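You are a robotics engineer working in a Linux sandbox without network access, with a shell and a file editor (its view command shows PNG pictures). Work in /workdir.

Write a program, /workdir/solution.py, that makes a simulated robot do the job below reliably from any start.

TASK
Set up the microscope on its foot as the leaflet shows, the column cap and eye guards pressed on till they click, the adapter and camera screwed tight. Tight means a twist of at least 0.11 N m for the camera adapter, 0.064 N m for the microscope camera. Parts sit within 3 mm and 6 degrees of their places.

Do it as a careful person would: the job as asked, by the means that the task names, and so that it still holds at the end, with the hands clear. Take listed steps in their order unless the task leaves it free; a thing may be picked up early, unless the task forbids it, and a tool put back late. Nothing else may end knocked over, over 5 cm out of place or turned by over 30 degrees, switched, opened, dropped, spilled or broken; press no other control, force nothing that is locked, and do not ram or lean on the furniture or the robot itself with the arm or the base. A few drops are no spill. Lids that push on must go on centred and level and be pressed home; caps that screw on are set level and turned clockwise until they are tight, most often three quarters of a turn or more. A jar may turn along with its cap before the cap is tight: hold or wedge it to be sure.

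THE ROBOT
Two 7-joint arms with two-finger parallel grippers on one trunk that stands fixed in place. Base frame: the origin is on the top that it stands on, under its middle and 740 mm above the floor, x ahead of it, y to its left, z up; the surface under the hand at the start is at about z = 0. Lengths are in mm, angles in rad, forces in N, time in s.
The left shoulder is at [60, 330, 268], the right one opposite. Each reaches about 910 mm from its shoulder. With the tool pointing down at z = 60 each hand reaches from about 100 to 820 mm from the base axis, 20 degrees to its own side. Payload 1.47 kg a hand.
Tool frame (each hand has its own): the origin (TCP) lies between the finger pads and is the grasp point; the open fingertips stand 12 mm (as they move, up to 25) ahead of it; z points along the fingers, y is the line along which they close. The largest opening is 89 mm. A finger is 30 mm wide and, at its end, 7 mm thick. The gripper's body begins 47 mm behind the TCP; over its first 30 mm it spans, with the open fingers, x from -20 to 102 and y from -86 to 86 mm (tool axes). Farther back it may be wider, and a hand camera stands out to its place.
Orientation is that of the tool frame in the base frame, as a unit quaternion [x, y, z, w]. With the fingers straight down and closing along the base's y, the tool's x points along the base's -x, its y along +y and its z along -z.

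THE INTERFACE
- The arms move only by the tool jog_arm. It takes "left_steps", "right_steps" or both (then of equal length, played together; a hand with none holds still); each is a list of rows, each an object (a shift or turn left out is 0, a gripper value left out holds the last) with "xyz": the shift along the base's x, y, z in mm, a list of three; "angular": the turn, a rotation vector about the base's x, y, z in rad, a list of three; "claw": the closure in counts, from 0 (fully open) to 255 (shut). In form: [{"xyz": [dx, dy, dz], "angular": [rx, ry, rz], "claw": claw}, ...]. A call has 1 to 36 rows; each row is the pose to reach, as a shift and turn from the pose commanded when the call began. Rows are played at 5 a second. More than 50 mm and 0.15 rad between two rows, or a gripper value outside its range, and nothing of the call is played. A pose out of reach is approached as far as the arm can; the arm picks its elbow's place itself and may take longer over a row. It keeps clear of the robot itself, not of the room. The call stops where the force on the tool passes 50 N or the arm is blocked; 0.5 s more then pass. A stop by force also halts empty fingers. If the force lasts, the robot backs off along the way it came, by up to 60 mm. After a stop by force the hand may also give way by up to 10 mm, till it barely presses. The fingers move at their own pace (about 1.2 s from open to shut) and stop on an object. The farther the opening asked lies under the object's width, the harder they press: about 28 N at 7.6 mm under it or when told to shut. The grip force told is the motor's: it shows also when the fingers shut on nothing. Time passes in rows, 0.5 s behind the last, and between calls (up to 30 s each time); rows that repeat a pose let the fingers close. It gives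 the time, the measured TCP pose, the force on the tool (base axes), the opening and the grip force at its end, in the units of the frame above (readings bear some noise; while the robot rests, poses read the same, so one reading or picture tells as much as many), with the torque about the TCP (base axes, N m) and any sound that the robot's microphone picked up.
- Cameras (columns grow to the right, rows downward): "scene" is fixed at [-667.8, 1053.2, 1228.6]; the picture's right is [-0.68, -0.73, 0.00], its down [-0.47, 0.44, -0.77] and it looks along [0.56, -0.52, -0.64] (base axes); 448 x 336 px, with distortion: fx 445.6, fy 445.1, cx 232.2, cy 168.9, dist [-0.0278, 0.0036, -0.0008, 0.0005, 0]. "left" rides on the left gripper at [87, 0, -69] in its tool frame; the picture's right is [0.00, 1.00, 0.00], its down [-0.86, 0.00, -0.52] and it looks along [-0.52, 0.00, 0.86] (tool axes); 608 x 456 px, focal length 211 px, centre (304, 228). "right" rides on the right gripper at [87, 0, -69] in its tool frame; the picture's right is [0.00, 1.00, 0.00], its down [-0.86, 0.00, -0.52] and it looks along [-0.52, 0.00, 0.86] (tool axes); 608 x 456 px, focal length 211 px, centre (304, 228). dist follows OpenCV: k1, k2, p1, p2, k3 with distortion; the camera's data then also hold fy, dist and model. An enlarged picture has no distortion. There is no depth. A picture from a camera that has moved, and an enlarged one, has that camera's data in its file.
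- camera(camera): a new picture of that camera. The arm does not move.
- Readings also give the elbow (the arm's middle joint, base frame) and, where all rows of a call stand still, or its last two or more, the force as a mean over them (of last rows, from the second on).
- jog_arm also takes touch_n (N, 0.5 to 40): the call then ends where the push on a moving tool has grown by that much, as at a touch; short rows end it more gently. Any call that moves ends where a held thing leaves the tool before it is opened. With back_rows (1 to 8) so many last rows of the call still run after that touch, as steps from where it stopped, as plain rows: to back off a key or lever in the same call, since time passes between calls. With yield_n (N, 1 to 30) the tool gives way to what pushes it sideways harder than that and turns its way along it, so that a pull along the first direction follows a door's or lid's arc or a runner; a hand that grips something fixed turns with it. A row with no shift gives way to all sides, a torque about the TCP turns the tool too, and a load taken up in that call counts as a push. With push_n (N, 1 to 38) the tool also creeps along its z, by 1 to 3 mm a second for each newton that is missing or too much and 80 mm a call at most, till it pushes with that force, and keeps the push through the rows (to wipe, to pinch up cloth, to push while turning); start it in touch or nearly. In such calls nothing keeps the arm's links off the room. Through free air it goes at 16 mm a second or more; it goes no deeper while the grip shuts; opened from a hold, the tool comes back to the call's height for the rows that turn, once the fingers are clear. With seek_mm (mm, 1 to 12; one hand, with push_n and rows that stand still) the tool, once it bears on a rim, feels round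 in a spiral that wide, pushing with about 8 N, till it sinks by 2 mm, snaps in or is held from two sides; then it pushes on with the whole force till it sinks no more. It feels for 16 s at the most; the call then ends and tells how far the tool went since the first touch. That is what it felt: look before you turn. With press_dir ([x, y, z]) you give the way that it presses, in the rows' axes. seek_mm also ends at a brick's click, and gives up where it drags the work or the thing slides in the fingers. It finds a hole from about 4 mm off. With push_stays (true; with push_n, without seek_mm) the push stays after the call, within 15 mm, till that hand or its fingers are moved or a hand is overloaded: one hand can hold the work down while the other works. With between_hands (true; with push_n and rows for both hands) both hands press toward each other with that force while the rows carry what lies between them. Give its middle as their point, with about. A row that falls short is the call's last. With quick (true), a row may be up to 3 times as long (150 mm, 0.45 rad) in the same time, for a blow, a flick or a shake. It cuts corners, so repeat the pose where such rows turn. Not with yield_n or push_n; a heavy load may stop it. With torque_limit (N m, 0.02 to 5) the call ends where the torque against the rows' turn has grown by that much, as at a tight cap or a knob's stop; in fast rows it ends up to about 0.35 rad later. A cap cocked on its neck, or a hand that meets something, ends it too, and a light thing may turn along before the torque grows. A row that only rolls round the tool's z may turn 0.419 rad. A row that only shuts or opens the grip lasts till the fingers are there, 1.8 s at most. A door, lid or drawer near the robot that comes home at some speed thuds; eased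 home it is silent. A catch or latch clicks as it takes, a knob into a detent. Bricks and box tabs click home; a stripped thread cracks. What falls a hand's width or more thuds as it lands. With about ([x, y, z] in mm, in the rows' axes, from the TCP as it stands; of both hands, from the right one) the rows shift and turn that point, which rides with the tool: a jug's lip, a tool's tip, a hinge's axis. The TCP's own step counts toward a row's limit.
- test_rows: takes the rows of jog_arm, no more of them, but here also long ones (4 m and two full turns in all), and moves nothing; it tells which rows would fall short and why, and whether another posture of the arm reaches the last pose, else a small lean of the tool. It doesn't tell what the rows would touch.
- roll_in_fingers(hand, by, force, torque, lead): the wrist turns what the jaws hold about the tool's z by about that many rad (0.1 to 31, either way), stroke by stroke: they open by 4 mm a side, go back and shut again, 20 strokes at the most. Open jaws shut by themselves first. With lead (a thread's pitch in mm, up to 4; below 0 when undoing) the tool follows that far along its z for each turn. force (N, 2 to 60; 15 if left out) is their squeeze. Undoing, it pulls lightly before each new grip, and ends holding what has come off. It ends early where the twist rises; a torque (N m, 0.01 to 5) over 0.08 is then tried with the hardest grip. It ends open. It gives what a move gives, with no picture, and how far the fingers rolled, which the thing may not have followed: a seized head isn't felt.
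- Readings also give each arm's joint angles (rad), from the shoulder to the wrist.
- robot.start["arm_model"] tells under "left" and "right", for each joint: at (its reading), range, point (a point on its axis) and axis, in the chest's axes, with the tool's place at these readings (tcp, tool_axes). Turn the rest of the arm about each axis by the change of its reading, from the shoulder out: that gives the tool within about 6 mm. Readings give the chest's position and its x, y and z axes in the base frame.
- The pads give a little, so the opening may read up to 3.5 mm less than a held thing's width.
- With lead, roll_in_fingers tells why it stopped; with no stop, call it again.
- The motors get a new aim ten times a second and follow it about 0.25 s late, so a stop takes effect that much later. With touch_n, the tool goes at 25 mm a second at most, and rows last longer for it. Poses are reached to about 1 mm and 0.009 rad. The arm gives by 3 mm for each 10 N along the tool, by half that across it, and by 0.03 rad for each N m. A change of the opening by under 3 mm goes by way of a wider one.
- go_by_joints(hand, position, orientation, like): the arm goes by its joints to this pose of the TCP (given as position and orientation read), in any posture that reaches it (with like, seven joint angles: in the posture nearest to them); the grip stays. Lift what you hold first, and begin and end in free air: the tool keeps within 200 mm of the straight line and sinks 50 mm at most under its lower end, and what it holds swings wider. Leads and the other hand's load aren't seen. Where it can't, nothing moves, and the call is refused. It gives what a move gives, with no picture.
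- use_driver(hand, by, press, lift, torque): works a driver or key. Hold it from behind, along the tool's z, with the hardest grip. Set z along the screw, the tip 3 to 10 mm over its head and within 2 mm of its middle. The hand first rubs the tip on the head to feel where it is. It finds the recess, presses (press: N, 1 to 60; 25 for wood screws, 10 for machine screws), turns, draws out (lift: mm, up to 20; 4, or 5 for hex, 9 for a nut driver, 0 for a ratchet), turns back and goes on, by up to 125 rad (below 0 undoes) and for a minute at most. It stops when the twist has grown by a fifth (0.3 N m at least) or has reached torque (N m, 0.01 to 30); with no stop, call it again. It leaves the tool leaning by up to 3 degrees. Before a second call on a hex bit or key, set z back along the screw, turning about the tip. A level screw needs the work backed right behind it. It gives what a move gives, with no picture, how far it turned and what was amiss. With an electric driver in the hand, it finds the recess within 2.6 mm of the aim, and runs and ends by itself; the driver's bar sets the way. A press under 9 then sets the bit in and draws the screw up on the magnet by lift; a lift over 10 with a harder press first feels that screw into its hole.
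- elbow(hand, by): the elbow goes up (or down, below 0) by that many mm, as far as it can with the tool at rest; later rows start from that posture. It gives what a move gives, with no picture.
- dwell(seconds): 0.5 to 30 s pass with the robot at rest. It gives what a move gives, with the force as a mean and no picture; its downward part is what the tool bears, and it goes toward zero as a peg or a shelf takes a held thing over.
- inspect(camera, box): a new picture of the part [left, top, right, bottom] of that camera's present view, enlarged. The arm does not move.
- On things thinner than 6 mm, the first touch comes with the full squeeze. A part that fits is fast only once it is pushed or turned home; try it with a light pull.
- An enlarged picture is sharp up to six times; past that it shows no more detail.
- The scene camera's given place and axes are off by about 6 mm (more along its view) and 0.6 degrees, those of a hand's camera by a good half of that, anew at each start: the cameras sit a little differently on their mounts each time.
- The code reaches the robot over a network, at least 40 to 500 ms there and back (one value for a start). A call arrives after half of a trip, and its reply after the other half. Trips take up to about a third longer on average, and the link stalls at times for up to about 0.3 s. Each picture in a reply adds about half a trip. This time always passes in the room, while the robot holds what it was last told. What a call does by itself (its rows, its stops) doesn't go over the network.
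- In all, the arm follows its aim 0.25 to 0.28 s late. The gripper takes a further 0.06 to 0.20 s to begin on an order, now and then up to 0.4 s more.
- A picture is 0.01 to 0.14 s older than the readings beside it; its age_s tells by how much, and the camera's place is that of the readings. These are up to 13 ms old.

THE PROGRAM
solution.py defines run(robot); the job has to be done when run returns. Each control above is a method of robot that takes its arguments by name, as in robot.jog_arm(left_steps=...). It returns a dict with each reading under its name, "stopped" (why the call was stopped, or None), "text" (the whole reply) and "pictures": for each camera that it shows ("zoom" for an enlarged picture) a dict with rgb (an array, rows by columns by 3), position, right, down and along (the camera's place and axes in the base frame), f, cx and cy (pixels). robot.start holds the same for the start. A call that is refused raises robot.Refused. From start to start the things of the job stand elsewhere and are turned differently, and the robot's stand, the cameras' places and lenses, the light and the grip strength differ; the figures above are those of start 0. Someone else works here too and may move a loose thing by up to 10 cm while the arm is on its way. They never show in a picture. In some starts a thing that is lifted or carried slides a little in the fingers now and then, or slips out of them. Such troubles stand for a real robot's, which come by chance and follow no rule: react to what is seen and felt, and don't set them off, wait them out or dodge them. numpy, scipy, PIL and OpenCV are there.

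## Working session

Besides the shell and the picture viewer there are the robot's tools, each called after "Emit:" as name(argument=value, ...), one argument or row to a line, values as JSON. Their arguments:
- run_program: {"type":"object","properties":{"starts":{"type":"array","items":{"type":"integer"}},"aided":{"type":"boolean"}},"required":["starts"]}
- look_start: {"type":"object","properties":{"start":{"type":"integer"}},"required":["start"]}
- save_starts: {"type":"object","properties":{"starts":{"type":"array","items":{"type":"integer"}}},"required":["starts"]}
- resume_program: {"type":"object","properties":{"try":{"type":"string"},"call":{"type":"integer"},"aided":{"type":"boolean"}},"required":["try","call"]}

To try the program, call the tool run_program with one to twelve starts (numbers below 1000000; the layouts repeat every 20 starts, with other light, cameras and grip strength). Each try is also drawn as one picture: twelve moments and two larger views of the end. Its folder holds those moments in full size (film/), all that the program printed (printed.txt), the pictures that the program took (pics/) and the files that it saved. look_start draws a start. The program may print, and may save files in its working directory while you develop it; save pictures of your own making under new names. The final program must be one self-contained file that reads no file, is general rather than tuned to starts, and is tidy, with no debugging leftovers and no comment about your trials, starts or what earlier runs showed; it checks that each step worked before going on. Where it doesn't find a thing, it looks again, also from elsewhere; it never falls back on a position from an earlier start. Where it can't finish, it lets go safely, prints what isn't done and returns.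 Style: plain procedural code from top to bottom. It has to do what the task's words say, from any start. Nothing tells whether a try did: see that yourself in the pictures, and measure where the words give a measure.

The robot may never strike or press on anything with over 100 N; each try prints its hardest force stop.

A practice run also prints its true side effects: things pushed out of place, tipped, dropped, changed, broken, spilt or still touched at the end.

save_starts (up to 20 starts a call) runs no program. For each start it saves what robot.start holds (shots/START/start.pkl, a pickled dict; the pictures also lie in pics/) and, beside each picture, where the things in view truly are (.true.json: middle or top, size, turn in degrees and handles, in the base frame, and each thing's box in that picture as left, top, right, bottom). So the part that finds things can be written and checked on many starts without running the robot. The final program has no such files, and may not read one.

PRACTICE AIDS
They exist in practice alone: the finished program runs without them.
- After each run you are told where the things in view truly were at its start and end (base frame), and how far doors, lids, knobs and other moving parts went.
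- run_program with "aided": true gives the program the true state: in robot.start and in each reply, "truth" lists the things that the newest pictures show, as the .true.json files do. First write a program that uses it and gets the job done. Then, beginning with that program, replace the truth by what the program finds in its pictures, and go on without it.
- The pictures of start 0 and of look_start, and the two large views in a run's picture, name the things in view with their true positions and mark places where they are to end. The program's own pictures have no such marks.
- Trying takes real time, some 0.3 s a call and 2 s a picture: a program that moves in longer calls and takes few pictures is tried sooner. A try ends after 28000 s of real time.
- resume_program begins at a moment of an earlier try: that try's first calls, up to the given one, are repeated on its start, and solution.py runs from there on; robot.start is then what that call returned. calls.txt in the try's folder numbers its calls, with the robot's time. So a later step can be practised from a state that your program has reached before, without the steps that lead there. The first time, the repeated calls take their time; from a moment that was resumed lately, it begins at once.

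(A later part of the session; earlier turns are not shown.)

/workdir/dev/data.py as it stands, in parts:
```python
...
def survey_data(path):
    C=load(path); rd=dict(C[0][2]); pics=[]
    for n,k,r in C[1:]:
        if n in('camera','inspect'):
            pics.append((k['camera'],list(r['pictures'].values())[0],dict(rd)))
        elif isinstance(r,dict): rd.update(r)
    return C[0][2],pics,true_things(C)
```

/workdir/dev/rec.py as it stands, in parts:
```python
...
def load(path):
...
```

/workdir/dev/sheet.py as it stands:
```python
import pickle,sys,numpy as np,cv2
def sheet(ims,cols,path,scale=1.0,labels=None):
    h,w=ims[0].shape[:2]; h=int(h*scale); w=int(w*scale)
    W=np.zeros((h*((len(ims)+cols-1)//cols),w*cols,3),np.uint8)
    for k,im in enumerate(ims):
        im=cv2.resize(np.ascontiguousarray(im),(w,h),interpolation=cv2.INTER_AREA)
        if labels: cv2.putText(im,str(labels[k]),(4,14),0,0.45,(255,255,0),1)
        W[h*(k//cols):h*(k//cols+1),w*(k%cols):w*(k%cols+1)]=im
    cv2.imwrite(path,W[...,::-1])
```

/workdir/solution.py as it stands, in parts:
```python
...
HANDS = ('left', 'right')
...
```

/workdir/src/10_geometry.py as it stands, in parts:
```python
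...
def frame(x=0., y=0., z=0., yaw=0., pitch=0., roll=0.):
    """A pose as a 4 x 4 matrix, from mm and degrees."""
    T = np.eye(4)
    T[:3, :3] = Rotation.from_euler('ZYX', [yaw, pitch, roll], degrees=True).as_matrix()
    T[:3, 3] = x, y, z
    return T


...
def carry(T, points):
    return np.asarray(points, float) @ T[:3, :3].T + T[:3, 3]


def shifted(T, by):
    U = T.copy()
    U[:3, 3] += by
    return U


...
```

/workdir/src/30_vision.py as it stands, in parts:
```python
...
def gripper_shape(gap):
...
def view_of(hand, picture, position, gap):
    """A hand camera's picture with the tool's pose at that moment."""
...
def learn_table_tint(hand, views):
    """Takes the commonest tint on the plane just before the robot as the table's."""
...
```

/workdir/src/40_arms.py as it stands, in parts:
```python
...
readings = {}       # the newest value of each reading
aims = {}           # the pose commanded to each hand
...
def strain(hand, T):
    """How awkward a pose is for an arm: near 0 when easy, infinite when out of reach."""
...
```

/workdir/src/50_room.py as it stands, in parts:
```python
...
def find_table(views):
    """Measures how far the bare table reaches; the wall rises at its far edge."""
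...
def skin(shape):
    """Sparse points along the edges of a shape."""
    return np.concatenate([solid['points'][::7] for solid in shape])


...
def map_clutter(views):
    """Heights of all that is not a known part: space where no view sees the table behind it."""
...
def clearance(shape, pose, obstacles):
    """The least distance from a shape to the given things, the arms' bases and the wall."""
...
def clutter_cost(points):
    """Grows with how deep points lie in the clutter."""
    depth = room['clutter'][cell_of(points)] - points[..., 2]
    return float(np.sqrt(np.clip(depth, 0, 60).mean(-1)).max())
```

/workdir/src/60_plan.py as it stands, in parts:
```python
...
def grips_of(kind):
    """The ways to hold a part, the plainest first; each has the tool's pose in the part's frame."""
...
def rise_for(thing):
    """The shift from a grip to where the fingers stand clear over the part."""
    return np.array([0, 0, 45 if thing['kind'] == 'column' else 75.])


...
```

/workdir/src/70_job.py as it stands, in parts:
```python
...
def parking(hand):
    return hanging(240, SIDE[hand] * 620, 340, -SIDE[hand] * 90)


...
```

```bash
cd /workdir && cat src/70_job.py dev/hook.py dev/data.py dev/rec.py dev/s4.py dev/s2.py
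```

```text
# ------------------------------------------------------------------ looking

def travel(robot, hand, goal, gap=None, load=None):
    """Takes a hand to a goal, the other hand being parked first. True if it got there."""
    other = HANDS[1 - HANDS.index(hand)]
    if apart(aims[other], parking(other))[0] > 20:
        play(robot, other, route(other, parking(other)))
    arrived = play(robot, hand, route(hand, goal, load), gap)
    note('travel', hand, goal, arrived, readings['stopped'], measured(hand)[:3, 3] - goal[:3, 3], np.array(readings[hand + '_joint angles']))
    return arrived


def parking(hand):
    return hanging(240, SIDE[hand] * 620, 340, -SIDE[hand] * 90)


def look(robot, hand, points=None):
    """A view from a hand's camera, enlarged to the given points."""
    view = {'hand': hand, 'tool': measured(hand), 'f': robot.start['pictures'][hand]['f'], 'centre': np.array([303.5, 227.5])}
    size = np.array([304., 228.])
    centre, half = size, size
    if points is not None:
        pixels = np.clip(project(view, points)[0], 0, 2 * size)
        half = size * np.clip((np.ptp(pixels, axis=0) / 2 + 14) / size, 1 / 6, 1).max()
        centre = np.clip((pixels.min(0) + pixels.max(0)) / 2, half, 2 * size - half)
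    picture = robot.inspect(camera=hand, box=np.append(centre - half, centre + half).tolist())['pictures']['zoom']
    return view_of(hand, picture, readings[hand + '_position'], readings[hand + '_finger_gap'])


def bounds(kind, pose):
    return carry(pose, corners(kind))


def neighbours(thing):
    return [(other['kind'], other['pose']) for other in things
            if other is not thing and norm(centre_of(other) - centre_of(thing)) < 260]


def survey(robot):
    """Pictures of the whole table from both hands."""
    views = []
    for hand in HANDS:
        high = shifted(aims[hand], [0, 0, max(0, 320 - aims[hand][2, 3])])
        play(robot, hand, line(aims[hand], high) + arc(hand, high, parking(hand)), 89)
        views.append(look(robot, hand))
    for hand in HANDS:
        side = SIDE[hand]
        for x, y, yaw in ((300, 243, -90), (490, 137, 90), (490, 487, 90)):
            goal = hanging(x, side * y, 320, side * yaw)
            play(robot, hand, arc(hand, aims[hand], goal) + [goal])
            views.append(look(robot, hand))
        if hand == HANDS[0]:
            play(robot, hand, arc(hand, aims[hand], parking(hand)))
    return views


def viewpoints(hand, point, height):
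    """Poses from which a hand's camera looks at a point, with their costs, easiest first."""
    options = []
    for yaw, away in itertools.product(range(0, 360, 30), (0, 80, 160)):
        tool = hanging(point[0], point[1], height, yaw) @ frame(away - 20)
        cost = stance_cost(hand, tool, 89, np.zeros(3), things) + away / 200
        if cost < 4:
            options.append((cost, tool))
    return sorted(options, key=lambda option: option[0])


def calibrate(robot, foot):
    """Finds how the cameras sit on their mounts, from views of the foot from several sides."""
    views = []
    for hand in HANDS[::-1]:
        options, taken = viewpoints(hand, centre_of(foot), 215), []
        for _ in range(3 if options else 0):
            tool = min(options, key=lambda option: option[0] + 2 * sum(1 + option[1][:3, 0] @ T[:3, 0] for T in taken))[1]
            taken.append(tool)
            if travel(robot, hand, tool):
                play(robot, hand, [tool])
                views.append(look(robot, hand, bounds('foot', foot['pose'])))
    foot['pose'], support = fit_resting(views, 'foot', foot['pose'], 7, calibrate=True)
    note('calibrated', foot['pose'], support, [inv(MOUNT) @ mounts[hand] for hand in HANDS])
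    return support > 0.5


# ------------------------------------------------------------------ handling

def grip_to(robot, hand, gap):
    play(robot, hand, [aims[hand]], gap)


def holding(plan):
    return -4 < readings[plan['hand'] + '_finger_gap'] - plan['width'] < 2.5


def take(robot, thing, plan):
    """Looks at a part from just above it, grips it and lifts it. True if the hand holds it."""
    hand, kind, gap = plan['hand'], thing['kind'], min(89, plan['width'] + SPARE)
    above = shifted(plan['start'] @ plan['tool'], rise_for(thing))
    if not travel(robot, hand, above, gap):
        return False
    play(robot, hand, [above])
    view = look(robot, hand, bounds(kind, plan['start']))
    pose, support = fit_resting([view], kind, plan['start'], 6, neighbours(thing))
    note('seen', kind, pose, support, apart(pose, plan['start']))
    thing['pose'] = pose
    tool = pose @ plan['tool']
    above = shifted(tool, rise_for(thing))
    if not play(robot, hand, [above] + line(above, tool, 5), touch_n=6):
        note('touched', readings['stopped'], measured(hand)[:3, 3] - tool[:3, 3])
        play(robot, hand, line(aims[hand], above))
        return False
    note('down', measured(hand)[:3, 3] - tool[:3, 3])
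    grip_to(robot, hand, 0)
    note('gripped', readings[hand + '_finger_gap'], readings[hand + '_grasp_force'], np.array(readings[hand + '_ft_force']))
    thing['held'] = inv(plan['tool'])
    if not holding(plan):
        grip_to(robot, hand, gap)
        play(robot, hand, line(aims[hand], above))
        return False
    play(robot, hand, line(tool, shifted(tool, [0, 0, 30]), 12))
    return holding(plan)


def fit_held(view, thing):
    """Measures how a part lies between the fingers."""
    axes = view['tool'] @ frame(z=12)
    pose, support = fit_edges([view], thing['kind'], view['tool'] @ thing['held'], axes, [4, 0.3, 4, 0.2, 5, 0.3], 4)
    note('held', inv(view['tool']) @ pose @ inv(thing['held']), support)
    thing['held'] = inv(view['tool']) @ pose
    return support


def fit_fitted(view, thing, others, spread):
    """Measures a part of the assembly, which may be a little off in any way."""
    axes = thing['pose'] @ frame(*middle(thing['kind']))
    return fit_edges([view], thing['kind'], thing['pose'], axes, spread, 3, others)


def put(robot, thing, plan, step, parent):
    """Brings a held part to its seat, presses it home and lets go."""
    hand, kind = plan['hand'], thing['kind']
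    seat = inv(parent['pose']) @ plan['end']
    back = frame(z=step['depth'] + 12)
    travel(robot, hand, plan['end'] @ back @ plan['tool'], load=thing)
    if not holding(plan):
        note('LOST', readings[hand + '_finger_gap'])
        return False
    play(robot, hand, [aims[hand]])
    mouth = carry(plan['end'] @ back, corners(kind) * [1.3, 1.3, 0] - [0, 0, 20])
    view = look(robot, hand, np.vstack([bounds(kind, measured(hand) @ thing['held']), mouth]))
    fit_held(view, thing)
    thing['pose'] = view['tool'] @ thing['held']
    pose, support = fit_fitted(view, parent, neighbours(parent), [1, 1, 0.3, 0.1, 0.1, 0.5])
    note('parent', parent['kind'], inv(parent['pose']) @ pose, support)
    end = parent['pose'] @ seat
    axis = end[:3, 2]
    home = end @ inv(thing['held'])

    def left_to_go(tag):
        off = carry(inv(end), (measured(hand) @ thing['held'])[:3, 3])
        note(tag, off, np.array(readings[hand + '_ft_force']) @ end[:3, :3], np.array(readings[hand + '_wrist_torque']) @ end[:3, :3],
             readings[hand + '_finger_gap'], readings['text'].split('chest axes')[-1].split('\n', 1)[-1].replace('\n', ' | ')[:260])
        return off[2]

    start = shifted(home, axis * (step['depth'] + 4))
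    play(robot, hand, line(aims[hand], start, 6) + [start])
    left_to_go('aligned')
    stop = shifted(home, axis * step.get('short', -2))
    entered = shifted(home, axis * max(step['depth'] - 5, step.get('short', -2)))
    play(robot, hand, line(start, entered, 1.5) + line(entered, stop, 5), touch_n=6)
    left_to_go('touch')
    if 'short' not in step:
        play(robot, hand, [aims[hand]] * 8, push_n=step['force'], press_dir=(-axis).tolist())
        if left_to_go('push') > 2 and 'torque' not in step:
            play(robot, hand, [aims[hand]] * 4, push_n=step['force'], press_dir=(-axis).tolist(), seek_mm=3)
            left_to_go('seek')
    if 'torque' in step:
        for _ in range(3):
            room_left = readings[hand + " joints allow a turn about the tool's z of"]
            note(room_left)
            turn = min(room_left[0] - 0.15, 2.7)
            rows = [aims[hand] @ frame(yaw=np.degrees(a)) for a in np.linspace(0, turn, 20)]
            free = play(robot, hand, rows, push_n=4, torque_limit=step['torque'])
            left_to_go('turn')
            if readings['stopped'] or turn < 2.7:
                break
    thing['pose'], thing['fitted'] = parent['pose'] @ step['seat'], True
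    aims[hand] = measured(hand)
    grip_to(robot, hand, min(89, plan['width'] + 10))
    left_to_go('open')
    play(robot, hand, line(aims[hand], shifted(aims[hand], axis * 60), 12) + [shifted(aims[hand], axis * 60)])
    view = look(robot, hand, bounds(kind, thing['pose']))
    pose, support = fit_fitted(view, thing, neighbours(thing), [1, 1, 2, 1, 1, 2])
    note('placed', kind, inv(thing['pose']) @ pose, support)
    return True


STEPS = [{'kind': 'clamp', 'on': 0, 'seat': frame(0, -15, 18), 'depth': 2, 'force': 10},
         {'kind': 'board', 'on': 1, 'seat': frame(z=12.5), 'depth': 2.5, 'force': 5},
         {'kind': 'lamp', 'on': 0, 'seat': frame(-64, -15, 18), 'depth': 13.3, 'force': 15},
         {'kind': 'lamp', 'on': 0, 'seat': frame(64, -15, 18, 180), 'depth': 13.3, 'force': 15},
         {'kind': 'column', 'on': 0, 'seat': frame(0, 80, 18), 'depth': 60, 'force': 15},
         {'kind': 'sleeve', 'on': 5, 'seat': frame(z=60), 'depth': 134, 'force': 10, 'short': 48},
         {'kind': 'bracket', 'on': 5, 'seat': frame(z=96), 'depth': 98, 'force': 15},
         {'kind': 'cap', 'on': 5, 'seat': frame(z=184), 'depth': 10, 'force': 25},
         {'kind': 'zoom', 'on': 7, 'seat': frame(0, -95, -12.5), 'depth': 31, 'force': 12},
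         {'kind': 'head', 'on': 9, 'seat': frame(z=83), 'depth': 13, 'force': 12},
         {'kind': 'eyepiece', 'on': 10, 'seat': TUBES[0] @ frame(z=-18.3), 'depth': 18.3, 'force': 12},
         {'kind': 'eyepiece', 'on': 10, 'seat': TUBES[1] @ frame(z=-18.3), 'depth': 18.3, 'force': 12},
         {'kind': 'guard', 'on': 11, 'seat': frame(z=43.9), 'depth': 5.5, 'force': 20},
         {'kind': 'guard', 'on': 12, 'seat': frame(z=43.9), 'depth': 5.5, 'force': 20},
         {'kind': 'adapter', 'on': 10, 'seat': frame(0, 22.4, 47.8), 'depth': 7.2, 'force': 5, 'torque': 0.15},
         {'kind': 'camera', 'on': 15, 'seat': frame(z=30), 'depth': 4.5, 'force': 5, 'torque': 0.09}]


def run(robot):
    readings.update(robot.start)
    for hand in HANDS:
        aims[hand], mounts[hand] = measured(hand), MOUNT
    views = survey(robot)
    for hand in HANDS:
        learn_table_tint(hand, [view for view in views if view['hand'] == hand])
    find_table(views)
    foot = {'kind': 'foot', 'pose': spot(views, 'foot', np.eye(4), room['table'])[0][1], 'fitted': True}
    foot['pose'], _ = fit_resting(views, 'foot', foot['pose'], 7, calibrate=True)
    things.append(foot)
    map_clutter(views)
    calibrate(robot, foot)
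    take_stock(views, list(GRIPS), room['table'])
    map_clutter(views)
    note(room['table'], [(thing['kind'], thing['pose'], thing.get('merit')) for thing in things])
    built = [foot]
    for step in STEPS:
        parent = built[step['on']]
        for attempt in range(3):
            loose = [thing for thing in things if thing['kind'] == step['kind'] and not thing['fitted']]
            short = step.get('short', 0)
            goal = parent['pose'] @ step['seat'] @ frame(z=short)
            plans = [(plan_carry(thing, goal, step['depth'] + 12 - short), thing) for thing in loose]
            plan, thing = min(plans, key=lambda entry: entry[0]['cost'], default=({'cost': np.inf}, None))
            note('PLAN', step['kind'], plan['cost'], plan.get('hand'), plan.get('tool'))
            if plan['cost'] == np.inf:
                return
            plan['end'] = plan['end'] @ frame(z=-short)
            if take(robot, thing, plan):
                break
        else:
            return
        if not put(robot, thing, plan, step, parent):
            return
        built.append(thing)
    travel(robot, 'left', parking('left'))

# ---- dev hook
import pickle as _pk, time as _tm, traceback as _tb, builtins as _bi
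class _Rec:
    def __init__(s, robot):
        s._r = robot; s.start = robot.start; s.Refused = robot.Refused; s.n = 0
        s.f = open('calls.pkl', 'wb'); _pk.dump(('start', {}, s._pack(robot.start)), s.f)
    def _pack(s, r):
        r = dict(r)
        if r.get('pictures'):
            r['pictures'] = {k: {**p, 'rgb': cv2.imencode('.png', p['rgb'])[1]} for k, p in r['pictures'].items()}
        return r
    def __getattr__(s, name):
        def call(**k):
            s.n += 1
            try: r = getattr(s._r, name)(**k)
            except s.Refused as e:
                _pk.dump((name, k, ('refused', str(e))), s.f); s.f.flush(); note('REFUSED', name, e); raise
            _pk.dump((name, k, s._pack(r)), s.f); s.f.flush()
            return r
        return call
_log = []; _rec = []
def note(*a):
    def f(x):
        if isinstance(x, np.ndarray) and x.shape == (4, 4):
            return str(np.round(x[:3, 3], 1).tolist()) + str(np.round(Rotation.from_matrix(x[:3, :3]).as_euler('ZYX', degrees=True), 1).tolist())
        if isinstance(x, (np.ndarray, float, np.floating)): return str(np.round(np.asarray(x, float), 2).tolist())
        if isinstance(x, (tuple, list)): return '(' + ' '.join(map(f, x)) + ')'
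        return str(x)
    _log[0].write('%d t%.0f ' % (_rec[0].n if _rec else 0, readings.get('time', 0)) + ' '.join(map(f, a)) + '\n'); _log[0].flush()
_run = run
def run(robot):
    _log[:] = [open('log.txt', 'w')]; _rec[:] = [_Rec(robot)]; t = _tm.time(); c = _tm.process_time()
    try: _run(_rec[0])
    except Exception: note(_tb.format_exc()); print(_tb.format_exc()[-600:])
    note('END real %.0f cpu %.0f' % (_tm.time() - t, _tm.process_time() - c))
import sys,glob,pickle; sys.path.insert(0,'/workdir/dev')
from rec import load
from sheet import sheet
for f in sorted(glob.glob('/workdir/src/*.py')): exec(compile(open(f).read(),f,'exec'))
NAMES={'microscope foot':'foot','board clamp':'clamp','practice board':'board','spot lamp':'lamp','microscope column':'column','spacer sleeve':'sleeve','focus bracket':'bracket','column cap':'cap','zoom body':'zoom','prism head':'head','microscope eyepiece':'eyepiece','eye guard':'guard','camera adapter':'adapter','microscope camera':'camera'}
OFF={'lamp':(-7.5,0),'bracket':(0,53.7),'head':(0,4.9)}
def true_things(C):
    d={}
    for n,k,r in C:
        if isinstance(r,dict):
            for t in r.get('truth',[]):
                if t['name'] in NAMES:
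                    kind=NAMES[t['name']]; c=t['centre']
                    if not any(kk==kind and np.hypot(cc[0]-c[0],cc[1]-c[1])<5 for kk,cc in d):
                        d[kind,tuple(c)]=frame(c[0],c[1],12 if kind=='board' else 0,t['yaw'])@frame(*OFF.get(kind,(0,0)))
    return [(k[0],T) for k,T in d.items()]
def survey_data(path):
    C=load(path); rd=dict(C[0][2]); pics=[]
    for n,k,r in C[1:]:
        if n in('camera','inspect'):
            pics.append((k['camera'],list(r['pictures'].values())[0],dict(rd)))
        elif isinstance(r,dict): rd.update(r)
    return C[0][2],pics,true_things(C)
import pickle,cv2,numpy as np
def load(path):
    out=[]; f=open(path+'/calls.pkl','rb')
    while True:
        try: n,k,r=pickle.load(f)
        except EOFError: break
        if isinstance(r,dict) and r.get('pictures'):
            for p in r['pictures'].values(): p['rgb']=cv2.imdecode(p['rgb'],1)
        out.append((n,k,r))
    return out
from data import *
import time,cProfile,pstats
def note(*a): pass
d=sys.argv[1]
st,pics,tr=survey_data(d); readings.update(st)
V=[view_of(h,p,rd[h+'_position'],rd[h+'_finger_gap']) for h,p,rd in pics]
for h in HANDS:
    mounts[h]=MOUNT; learn_table_tint(h,[v for v in V if v['hand']==h]); aims[h]=parking(h)
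find_table(V); things[:]=[dict(kind=k,pose=T,fitted=k=='foot') for k,T in tr]
foot=[t for t in things if t['kind']=='foot'][0]; fit_resting(V,'foot',foot['pose'],6,calibrate=True)
t=time.time(); map_clutter(V); print('clutter',time.time()-t)
im=np.dstack([np.sqrt(room['clutter']/300)*255,np.sqrt(skyline(None)/300)*255,0*room['clutter']]).astype(np.uint8)[::-1,::-1]
cv2.imwrite(sys.argv[2],cv2.resize(im,None,fx=4,fy=4,interpolation=0)[...,::-1])
built=[foot]
for step in STEPS:
    parent=built[step['on']]; t=time.time()
    loose = [thing for thing in things if thing['kind'] == step['kind'] and not thing['fitted']]
    if not loose: print('none',step['kind']); break
    short = step.get('short', 0); goal = parent['pose'] @ step['seat'] @ frame(z=short)
    plan,thing=min([(plan_carry(thing, goal, step['depth'] + 12 - short), thing) for thing in loose],key=lambda e:e[0]['cost'])
    print(step['kind'],round(plan['cost'],2),plan.get('hand'),'tilt %.0f'%np.degrees(np.arccos(-plan['tool'][2,2])) if 'tool' in plan else '','%.1fs'%(time.time()-t),end='; ')
    thing['pose']=parent['pose']@step['seat']; thing['fitted']=True; built.append(thing)
from data import *
import time
for d in sorted(glob.glob('runs/011*'))[int(sys.argv[1]):int(sys.argv[2])]:
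    st,pics,tr=survey_data(d); readings.update(st); things.clear()
    V=[view_of(h,p,rd[h+'_position'],rd[h+'_finger_gap']) for h,p,rd in pics]
    for h in HANDS:
        mounts[h]=MOUNT; learn_table_tint(h,[v for v in V if v['hand']==h])
    t=time.time(); find_table(V); R=room['table']
    take_stock(V,['foot'],R); fit_resting(V,'foot',things[0]['pose'],6,calibrate=True)
    take_stock(V,list(SHAPES)[1:],R); o=[]
    for th in things:
        kind,T=th['kind'],th['pose']
        e=[(norm(carry(T,middle(kind))-carry(U,middle(kind))),apart(T,U)[1]) for k,U in tr if k==kind]
        dist,ang=min(e) if e else (99,0); sy=360/SYMMETRY[kind]; ang=min(ang%sy,sy-ang%sy)
        o.append(kind[:3]+'%.2f/%.2f'%th['merit']+('' if dist<8 and ang<10 else '!(%d,%d;%d,%d)'%(*T[:2,3],dist,ang)))
    print(d[-2:],R,'%.0fs'%(time.time()-t),'MISSING',[k for k in SHAPES if wanted(k)],' '.join(o),flush=True)
```

View /workdir/start0/pics/000_scene.png

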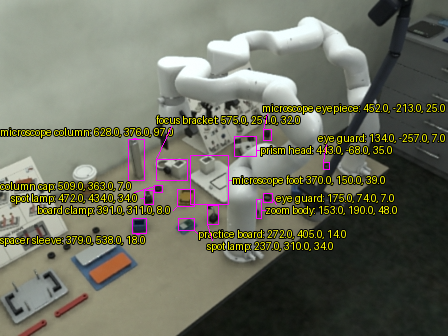

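View /workdir/v/o.png

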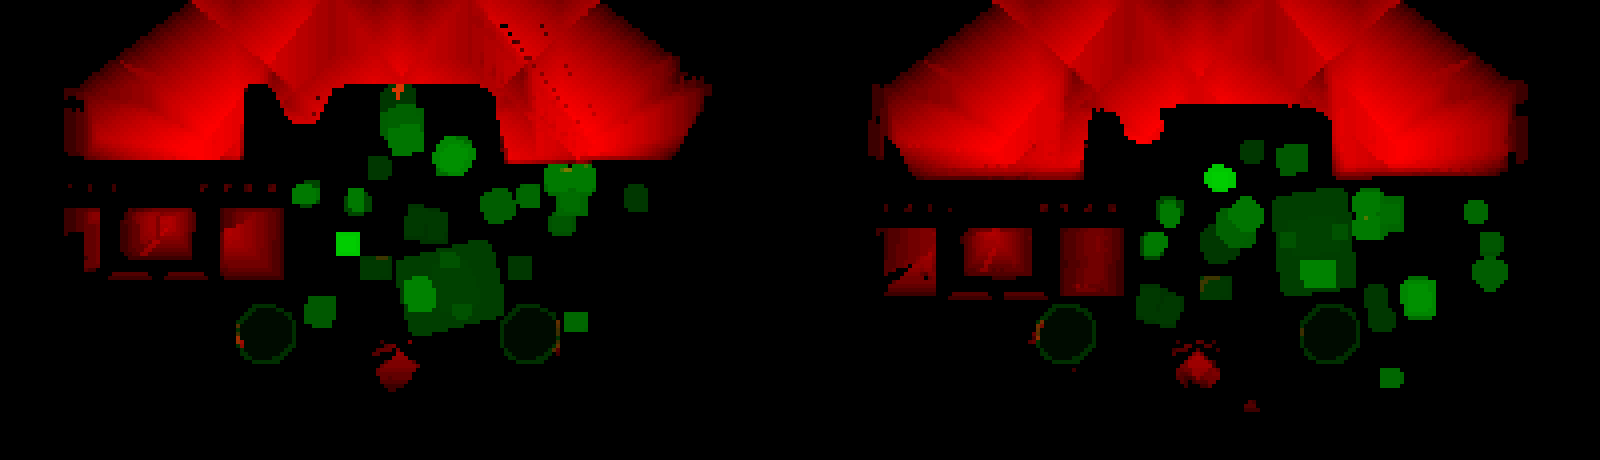

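```bash
cd /workdir && ls v runs runs/011_start22 shots/0 shots/0/pics 2>/dev/null; cat shots/0/pics/*scene.true.json | head -c 3500
```

```text
runs:
002_start0
003_start0
004_start0
005_start0
006_start0
007_start0
008_start0
009_start0
010_start1
010_start2
010_start5
011_start20
011_start22
011_start23
011_start24
011_start25
011_start28
011_start31
011_start33
011_start35
011_start36

runs/011_start22:
calls.pkl
calls.txt
film
film.png
log.txt
pics
printed.txt
solution.py
spots.pkl

shots/0:
pics
start.pkl

shots/0/pics:
000_left.json
000_left.png
000_left.true.json
000_right.json
000_right.png
000_right.true.json
000_scene.json
000_scene.png
000_scene.true.json

v:
a.png
b.png
leaf.png
leafa.png
leafb.png
o.png
o2.png
parts_a.png
parts_b.png
parts_c.png
parts_d.png
scenes.png
{"time_s": 0.0, "things": [{"name": "microscope foot", "centre": [370.0, 150.0, 39.0], "size": [164.0, 220.0, 78.0], "yaw": -90.0, "tilt": 0, "foot_top_z": [0.0, 78.0], "box": [190, 155, 228, 204]}, {"name": "board clamp", "centre": [391.0, 311.0, 8.0], "size": [80.0, 54.0, 15.0], "yaw": -48.0, "tilt": 0, "foot_top_z": [0.0, 15.0], "box": [177, 189, 194, 206]}, {"name": "practice board", "centre": [272.0, 405.0, 14.0], "size": [52.0, 30.0, 3.0], "yaw": -90.0, "tilt": 0, "foot_top_z": [12.0, 15.0], "box": [178, 218, 194, 230]}, {"name": "spot lamp", "centre": [237.0, 310.0, 34.0], "size": [40.0, 32.0, 69.0], "yaw": 9.0, "tilt": 0, "foot_top_z": [0.0, 69.0], "box": [207, 205, 218, 224]}, {"name": "spot lamp", "centre": [472.0, 434.0, 34.0], "size": [40.0, 32.0, 69.0], "yaw": 157.0, "tilt": 0, "foot_top_z": [0.0, 69.0], "box": [144, 190, 153, 204]}, {"name": "microscope column", "centre": [628.0, 376.0, 97.0], "size": [36.0, 26.0, 194.0], "yaw": 4.0, "tilt": 0, "foot_top_z": [0.0, 194.0], "box":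 [128, 139, 144, 180]}, {"name": "spacer sleeve", "centre": [379.0, 538.0, 18.0], "size": [47.0, 37.0, 36.0], "yaw": -127.0, "tilt": 0, "foot_top_z": [0.0, 36.0], "box": [132, 218, 146, 233]}, {"name": "focus bracket", "centre": [575.0, 251.0, 32.0], "size": [76.0, 148.0, 64.0], "yaw": 100.0, "tilt": 0, "foot_top_z": [0.0, 64.0], "box": [156, 159, 187, 180]}, {"name": "zoom body", "centre": [153.0, 190.0, 48.0], "size": [74.0, 56.0, 96.0], "yaw": 173.0, "tilt": 0, "foot_top_z": [0.0, 97.0], "box": [256, 199, 261, 218]}, {"name": "prism head", "centre": [443.0, -68.0, 35.0], "size": [100.0, 98.0, 70.0], "yaw": 63.0, "tilt": 0, "foot_top_z": [0.0, 70.0], "box": [234, 136, 256, 156]}, {"name": "microscope eyepiece", "centre": [225.0, 5.0, 25.0], "size": [30.0, 30.0, 49.0], "yaw": -176.0, "tilt": 0, "foot_top_z": [0.0, 49.0]}, {"name": "microscope eyepiece", "centre": [452.0, -213.0, 25.0], "size": [30.0, 30.0, 49.0], "yaw": 121.0, "tilt": 0, "foot_top_z": [0.0, 49.0], "box": [263, 129, 271, 140]}, {"name": "column cap", "centre": [509.0, 363.0, 7.0], "size": [30.0, 30.0, 14.0], "yaw": -41.0, "tilt": 0, "foot_top_z": [0.0, 14.0], "box": [154, 185, 162, 192]}, {"name": "eye guard", "centre": [175.0, 74.0, 7.0], "size": [35.0, 35.0, 14.0], "yaw": 180.0, "tilt": 0, "foot_top_z": [0.0, 14.0], "box": [263, 193, 272, 202]}, {"name": "eye guard", "centre": [134.0, -257.0, 7.0], "size": [35.0, 35.0, 14.0], "yaw": -137.0, "tilt": 0, "foot_top_z": [0.0, 14.0], "box": [323, 162, 329, 169]}, {"name": "camera adapter", "centre": [341.0, -53.0, 18.0], "size": [32.0, 32.0, 35.0], "yaw": -91.0, "tilt": 0, "foot_top_z": [0.0, 35.0]}]}
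```

View /workdir/v/leaf.png

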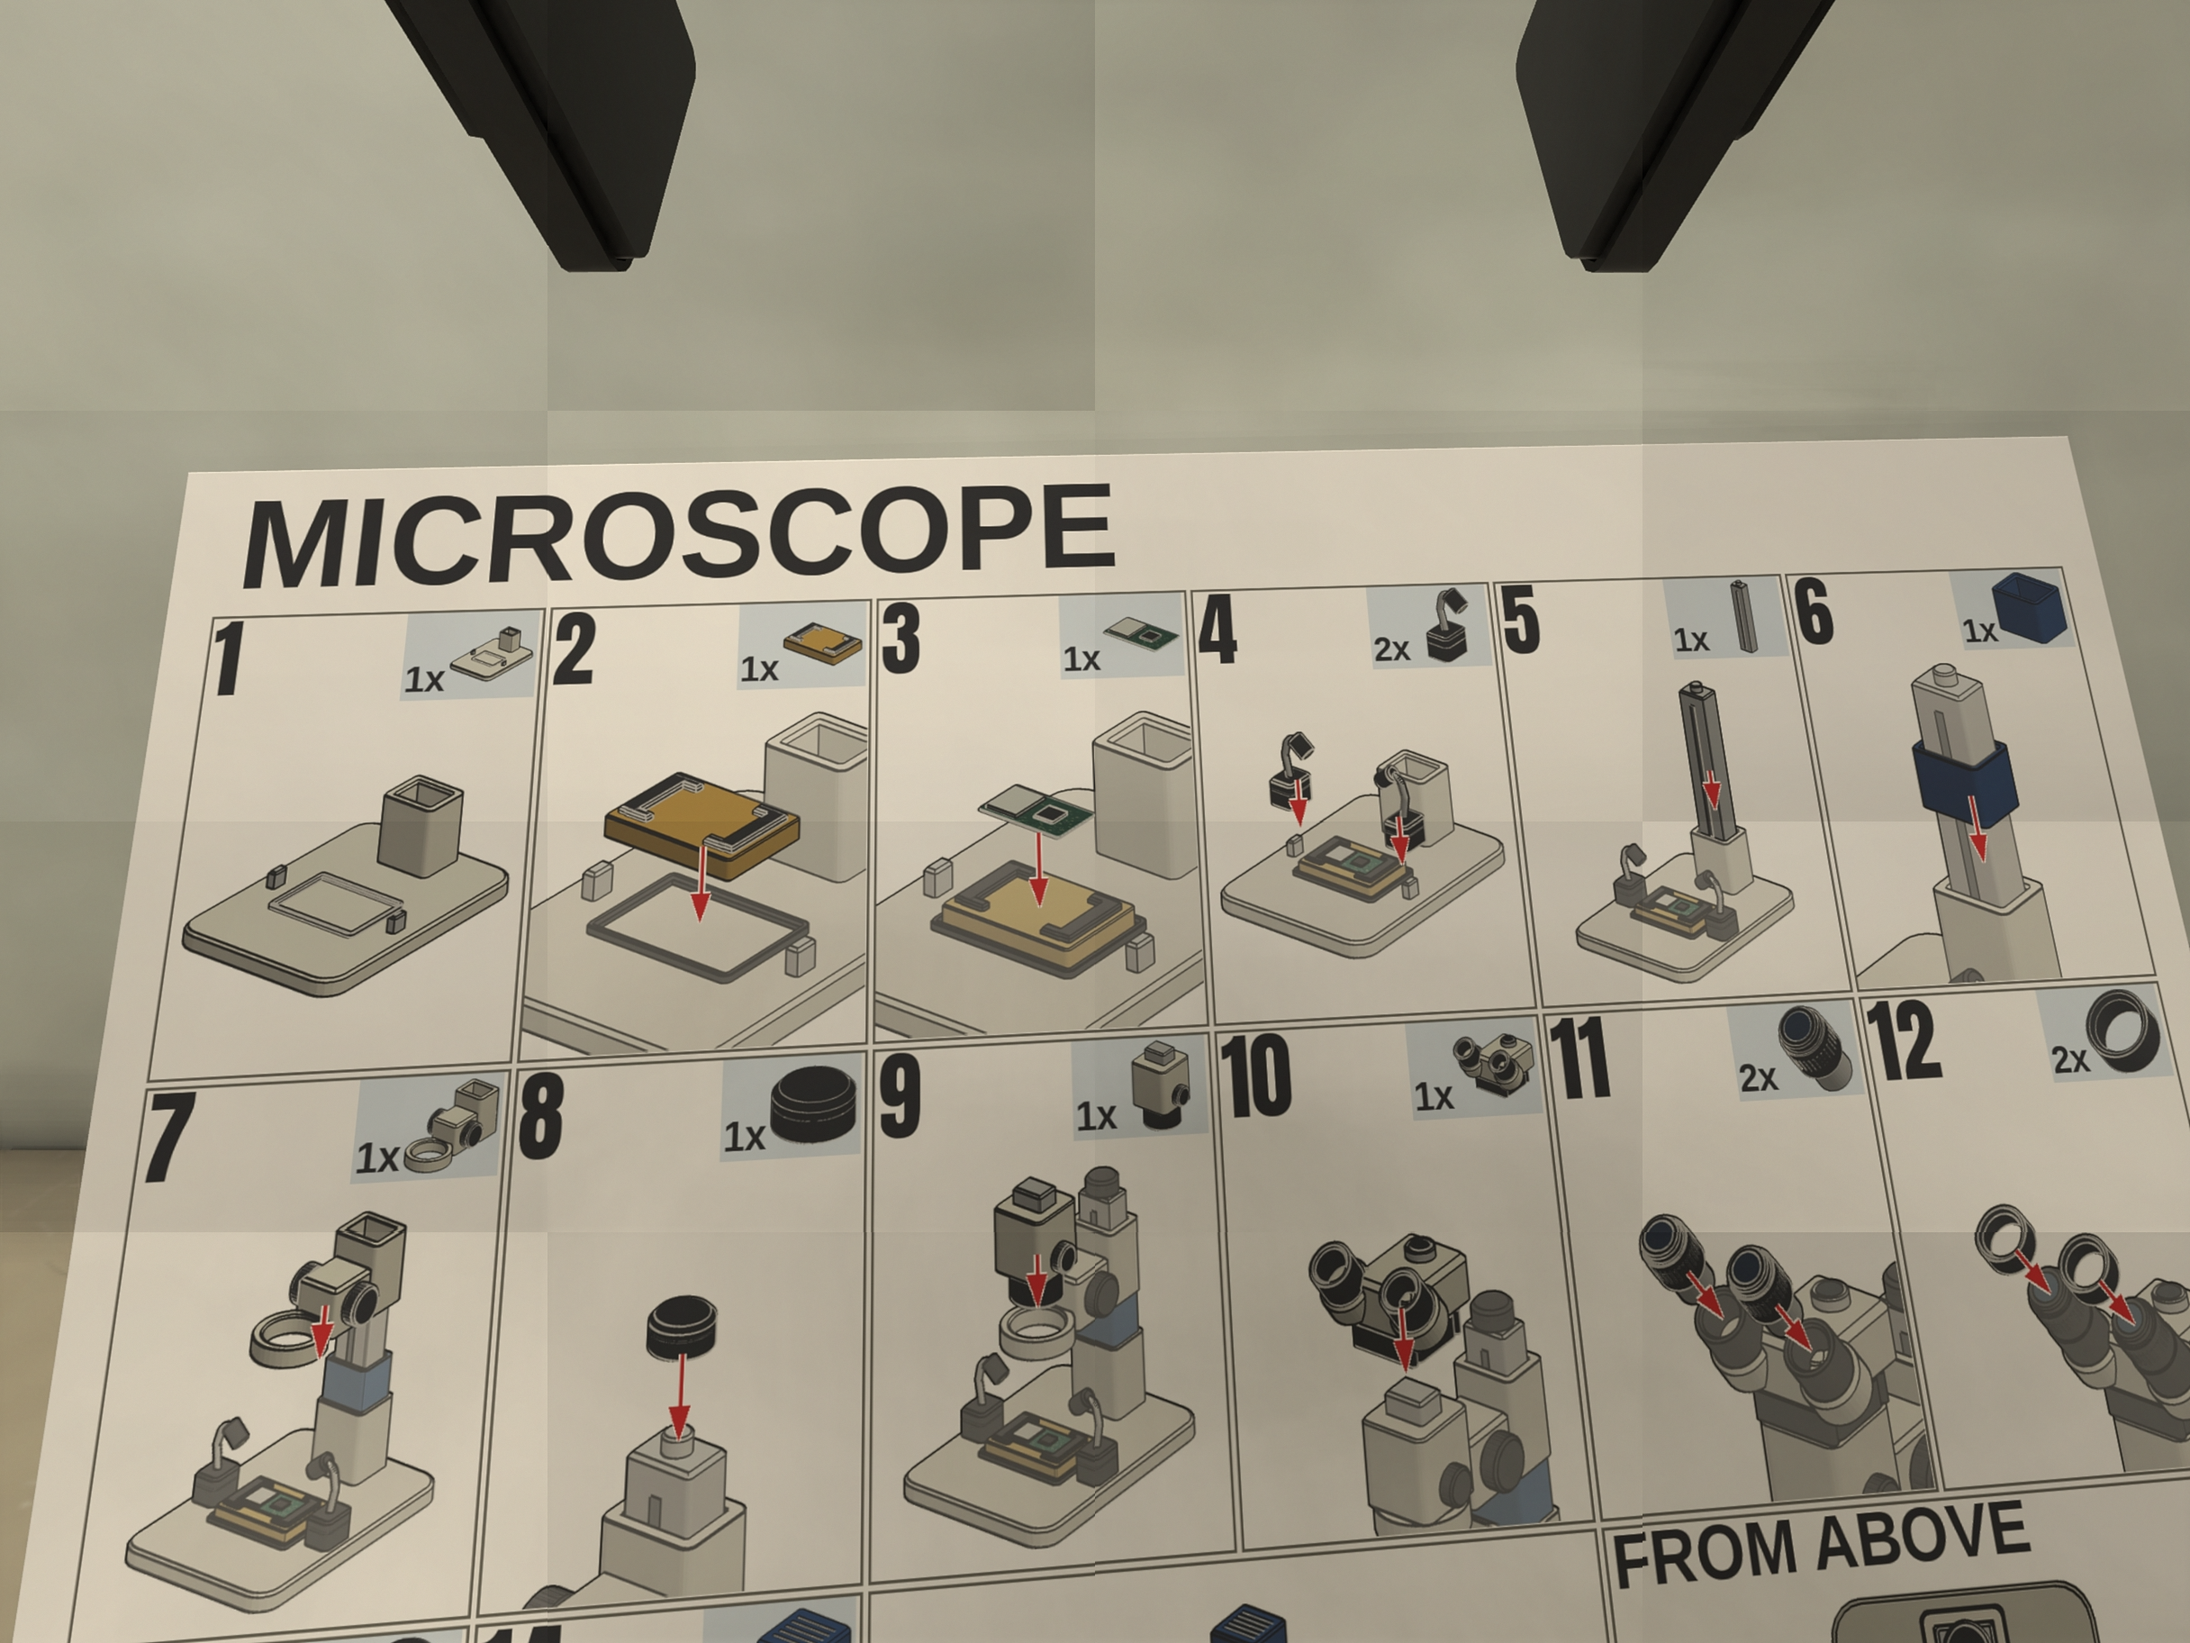

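View /workdir/v/parts_a.png

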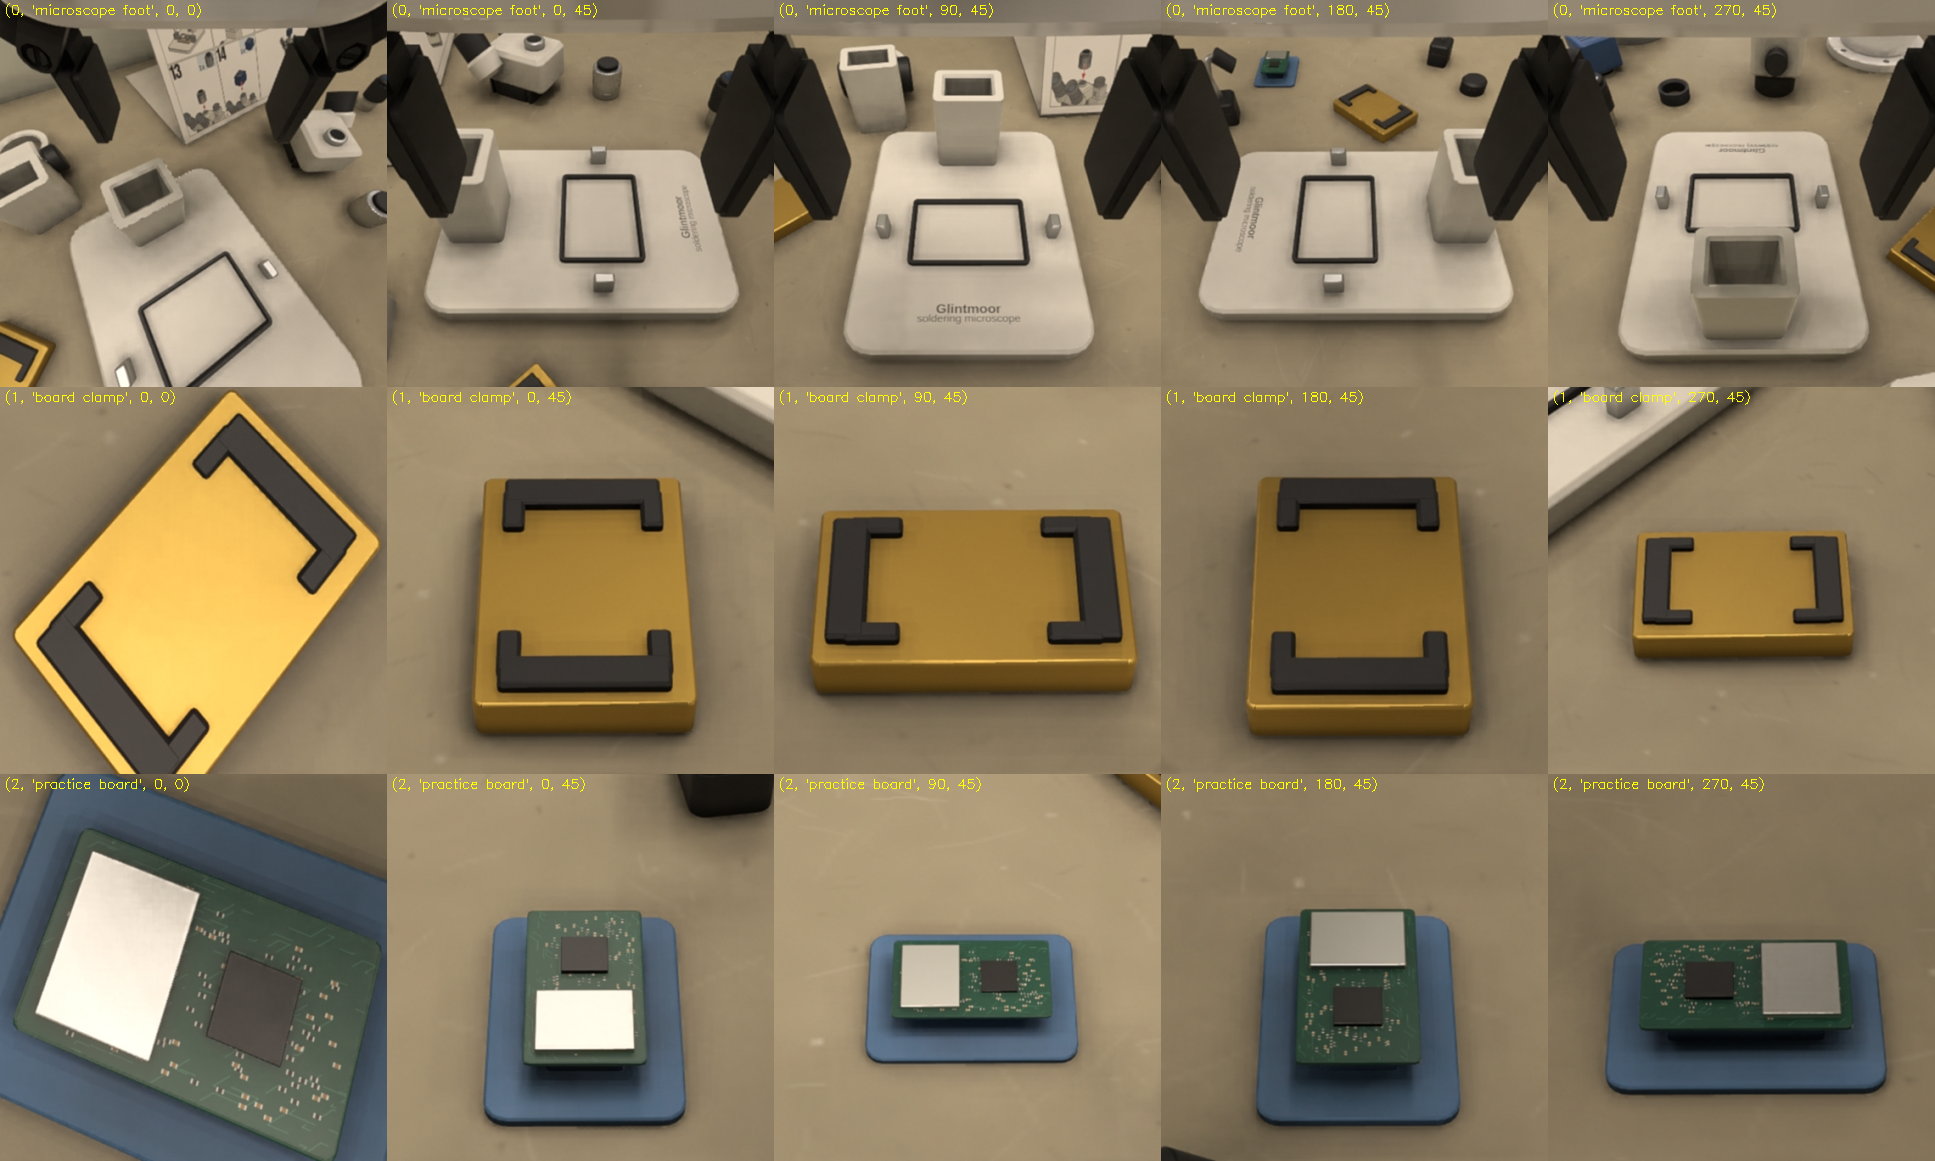

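```bash
cd /workdir && cat > dev/s5.py <<'E'
from data import *
def note(*a): pass
d=sys.argv[1]
st,pics,tr=survey_data(d); readings.update(st)
V=[view_of(h,p,rd[h+'_position'],rd[h+'_finger_gap']) for h,p,rd in pics]
for h in HANDS:
    mounts[h]=MOUNT; learn_table_tint(h,[v for v in V if v['hand']==h]); aims[h]=parking(h)
find_table(V); things[:]=[dict(kind=k,pose=T,fitted=k=='foot') for k,T in tr]
foot=[t for t in things if t['kind']=='foot'][0]; map_clutter(V)
built=[foot]
def why(hand,tool,gap,back,obs):
    shape=gripper_shape(round(gap)); p=carry(tool,skin(shape))
    c=[(round(min(clearance(shape,shifted(tool,s*back),[o]) for s in (0,.5,1)),1),o['kind']) for o in obs]
    return 'clut %.1f z %.1f strain %.1f %.1f'%(clutter_cost(p[None]),p[:,2].min(),strain(hand,tool),strain(hand,shifted(tool,back))),sorted(c)[:2]
for i,step in enumerate(STEPS):
    parent=built[step['on']]
    thing=[t for t in things if t['kind']==step['kind'] and not t['fitted']][0]
    goal=parent['pose']@step['seat']@frame(z=step.get('short',0)); obs=[t for t in things if t is not thing]
    if i in (0,1,6,11,13):
        for g in grips_of(thing['kind'])[:2]:
          for yaw in (0,90) if SYMMETRY[thing['kind']]>4 else (0,):
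            print(thing['kind'],yaw,why('left',thing['pose']@frame(yaw=yaw)@g['tool'],min(89,g['width']+SPARE),rise_for(thing),obs),why('left',goal@frame(yaw=yaw)@g['tool'],min(89,g['width']+SPARE),goal[:3,2]*(step['depth']+12),obs))
    thing['pose']=parent['pose']@step['seat']; thing['fitted']=True; built.append(thing)
E
python dev/s5.py runs/011_start36
```

```text
clamp 0 ('clut 0.0 z 7.4 strain inf inf', [(np.float64(65.4), 'lamp'), (np.float64(137.9), 'adapter')]) ('clut 0.0 z 25.4 strain inf inf', [(np.float64(-7.5), 'foot'), (np.float64(63.9), 'bracket')])
clamp 0 ('clut 0.0 z 7.3 strain inf inf', [(np.float64(57.7), 'lamp'), (np.float64(87.5), 'adapter')]) ('clut 0.0 z 25.3 strain inf inf', [(np.float64(-6.5), 'foot'), (np.float64(119.5), 'adapter')])
board 0 ('clut 0.3 z 13.5 strain 0.3 0.1', [(np.float64(43.9), 'bracket'), (np.float64(152.1), 'adapter')]) ('clut 0.0 z 32.0 strain inf inf', [(np.float64(-1.5), 'foot'), (np.float64(1.5), 'clamp')])
board 0 ('clut 0.3 z 13.5 strain inf inf', [(np.float64(44.1), 'bracket'), (np.float64(197.2), 'adapter')]) ('clut 0.0 z 32.0 strain 0.0 0.0', [(np.float64(-1.5), 'foot'), (np.float64(1.5), 'clamp')])
bracket 0 ('clut 0.0 z 14.9 strain inf inf', [(np.float64(59.7), 'lamp'), (np.float64(65.9), 'foot')]) ('clut 0.0 z 128.9 strain 0.0 0.0', [(np.float64(8.8), 'column'), (np.float64(30.7), 'sleeve')])
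bracket 0 ('clut 0.0 z 14.9 strain 0.0 0.0', [(np.float64(59.6), 'lamp'), (np.float64(65.8), 'foot')]) ('clut 0.0 z 128.9 strain 0.0 0.0', [(np.float64(9.8), 'column'), (np.float64(30.5), 'sleeve')])
eyepiece 0 ('clut 0.0 z 24.2 strain inf inf', [(np.float64(79.3), 'adapter'), (np.float64(79.3), 'board')]) ('clut 0.0 z 240.5 strain inf inf', [(np.float64(8.5), 'eyepiece'), (np.float64(8.5), 'head')])
eyepiece 90 ('clut 0.0 z 24.2 strain inf inf', [(np.float64(70.3), 'adapter'), (np.float64(70.3), 'board')]) ('clut 0.0 z 230.8 strain inf inf', [(np.float64(8.5), 'head'), (np.float64(36.3), 'eyepiece')])
eyepiece 0 ('clut 0.0 z 24.2 strain inf inf', [(np.float64(29.2), 'adapter'), (np.float64(29.2), 'board')]) ('clut 0.0 z 246.9 strain inf inf', [(np.float64(8.8), 'eyepiece'), (np.float64(10.7), 'head')])
eyepiece 90 ('clut 0.0 z 24.2 strain inf inf', [(np.float64(56.8), 'adapter'), (np.float64(56.8), 'board')]) ('clut 0.0 z 231.6 strain inf inf', [(np.float64(10.6), 'head'), (np.float64(35.8), 'eyepiece')])
guard 0 ('clut 0.0 z 4.5 strain inf inf', [(np.float64(26.9), 'adapter'), (np.float64(26.9), 'board')]) ('clut 0.0 z 260.4 strain inf inf', [(np.float64(4.5), 'guard'), (np.float64(10.6), 'eyepiece')])
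guard 90 ('clut 0.0 z 4.5 strain inf inf', [(np.float64(12.8), 'adapter'), (np.float64(12.8), 'board')]) ('clut 0.0 z 249.2 strain inf inf', [(np.float64(10.6), 'eyepiece'), (np.float64(31.3), 'head')])
guard 0 ('clut 0.0 z 4.5 strain 0.4 inf', [(np.float64(-21.0), 'adapter'), (np.float64(-21.0), 'board')]) ('clut 0.0 z 267.5 strain inf inf', [(np.float64(6.0), 'guard'), (np.float64(12.0), 'eyepiece')])
guard 90 ('clut 0.0 z 4.5 strain inf inf', [(np.float64(8.7), 'adapter'), (np.float64(8.7), 'board')]) ('clut 0.0 z 250.0 strain inf inf', [(np.float64(12.0), 'eyepiece'), (np.float64(33.0), 'head')])
```

```bash
cd /workdir && python -c "
import pickle,numpy as np
s=pickle.load(open('shots/0/start.pkl','rb'))
for h in s['arm_model']:
    print(h)
    if isinstance(s['arm_model'][h],dict):
        for k,v in s['arm_model'][h].items(): print(' ',k,np.round(v,3).tolist())
print([k for k in s])
L=pickle.load(open('dev/layouts.pkl','rb')); print(type(L),len(L)); x=L[0]; print(type(x), str(x)[:400])
for i in range(20):
    s=pickle.load(open('shots/%d/start.pkl'%i,'rb')); print(i,s['chest position'],np.round(s['arm_model']['left']['point'][0],0),end='; ')
"
```

```text
left
  at [-0.887, -0.804, 0.438, 2.255, 0.311, 1.638, 2.59]
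  range [[-3.054, 3.054], [-2.025, 2.059], [-3.054, 3.054], [-0.052, 3.159], [-3.054, 3.054], [-1.658, 3.107], [-3.054, 3.054]]
  point [[60.0, 330.0, 0.0], [60.0, 330.0, 0.0], [-73.3, 166.4, 203.3], [-35.2, 177.9, 237.5], [264.1, 334.1, 334.0], [264.1, 334.1, 334.0], [328.9, 373.9, 237.0]]
  axis [[0.0, 0.0, -1.0], [-0.775, 0.632, 0.0], [0.455, 0.558, -0.694], [-0.516, 0.8, 0.306], [-0.85, -0.523, -0.067], [-0.524, 0.852, -0.0], [0.0, 0.0, 1.0]]Traceback (most recent call last):
  File "<string>", line 7, in <module>
    for k,v in s['arm_model'][h].items(): print(' ',k,np.round(v,3).tolist())
                                                      ~~~~~~~~^^^^^
    return _wrapfunc(a, 'round', decimals=decimals, out=out)
    return _wrapit(obj, method, *args, **kwds)
    result = getattr(arr, method)(*args, **kwds)
numpy._core._exceptions._UFuncOutputCastingError: Cannot cast ufunc 'multiply' output from dtype('float64') to dtype('bool') with casting rule 'same_kind'
```

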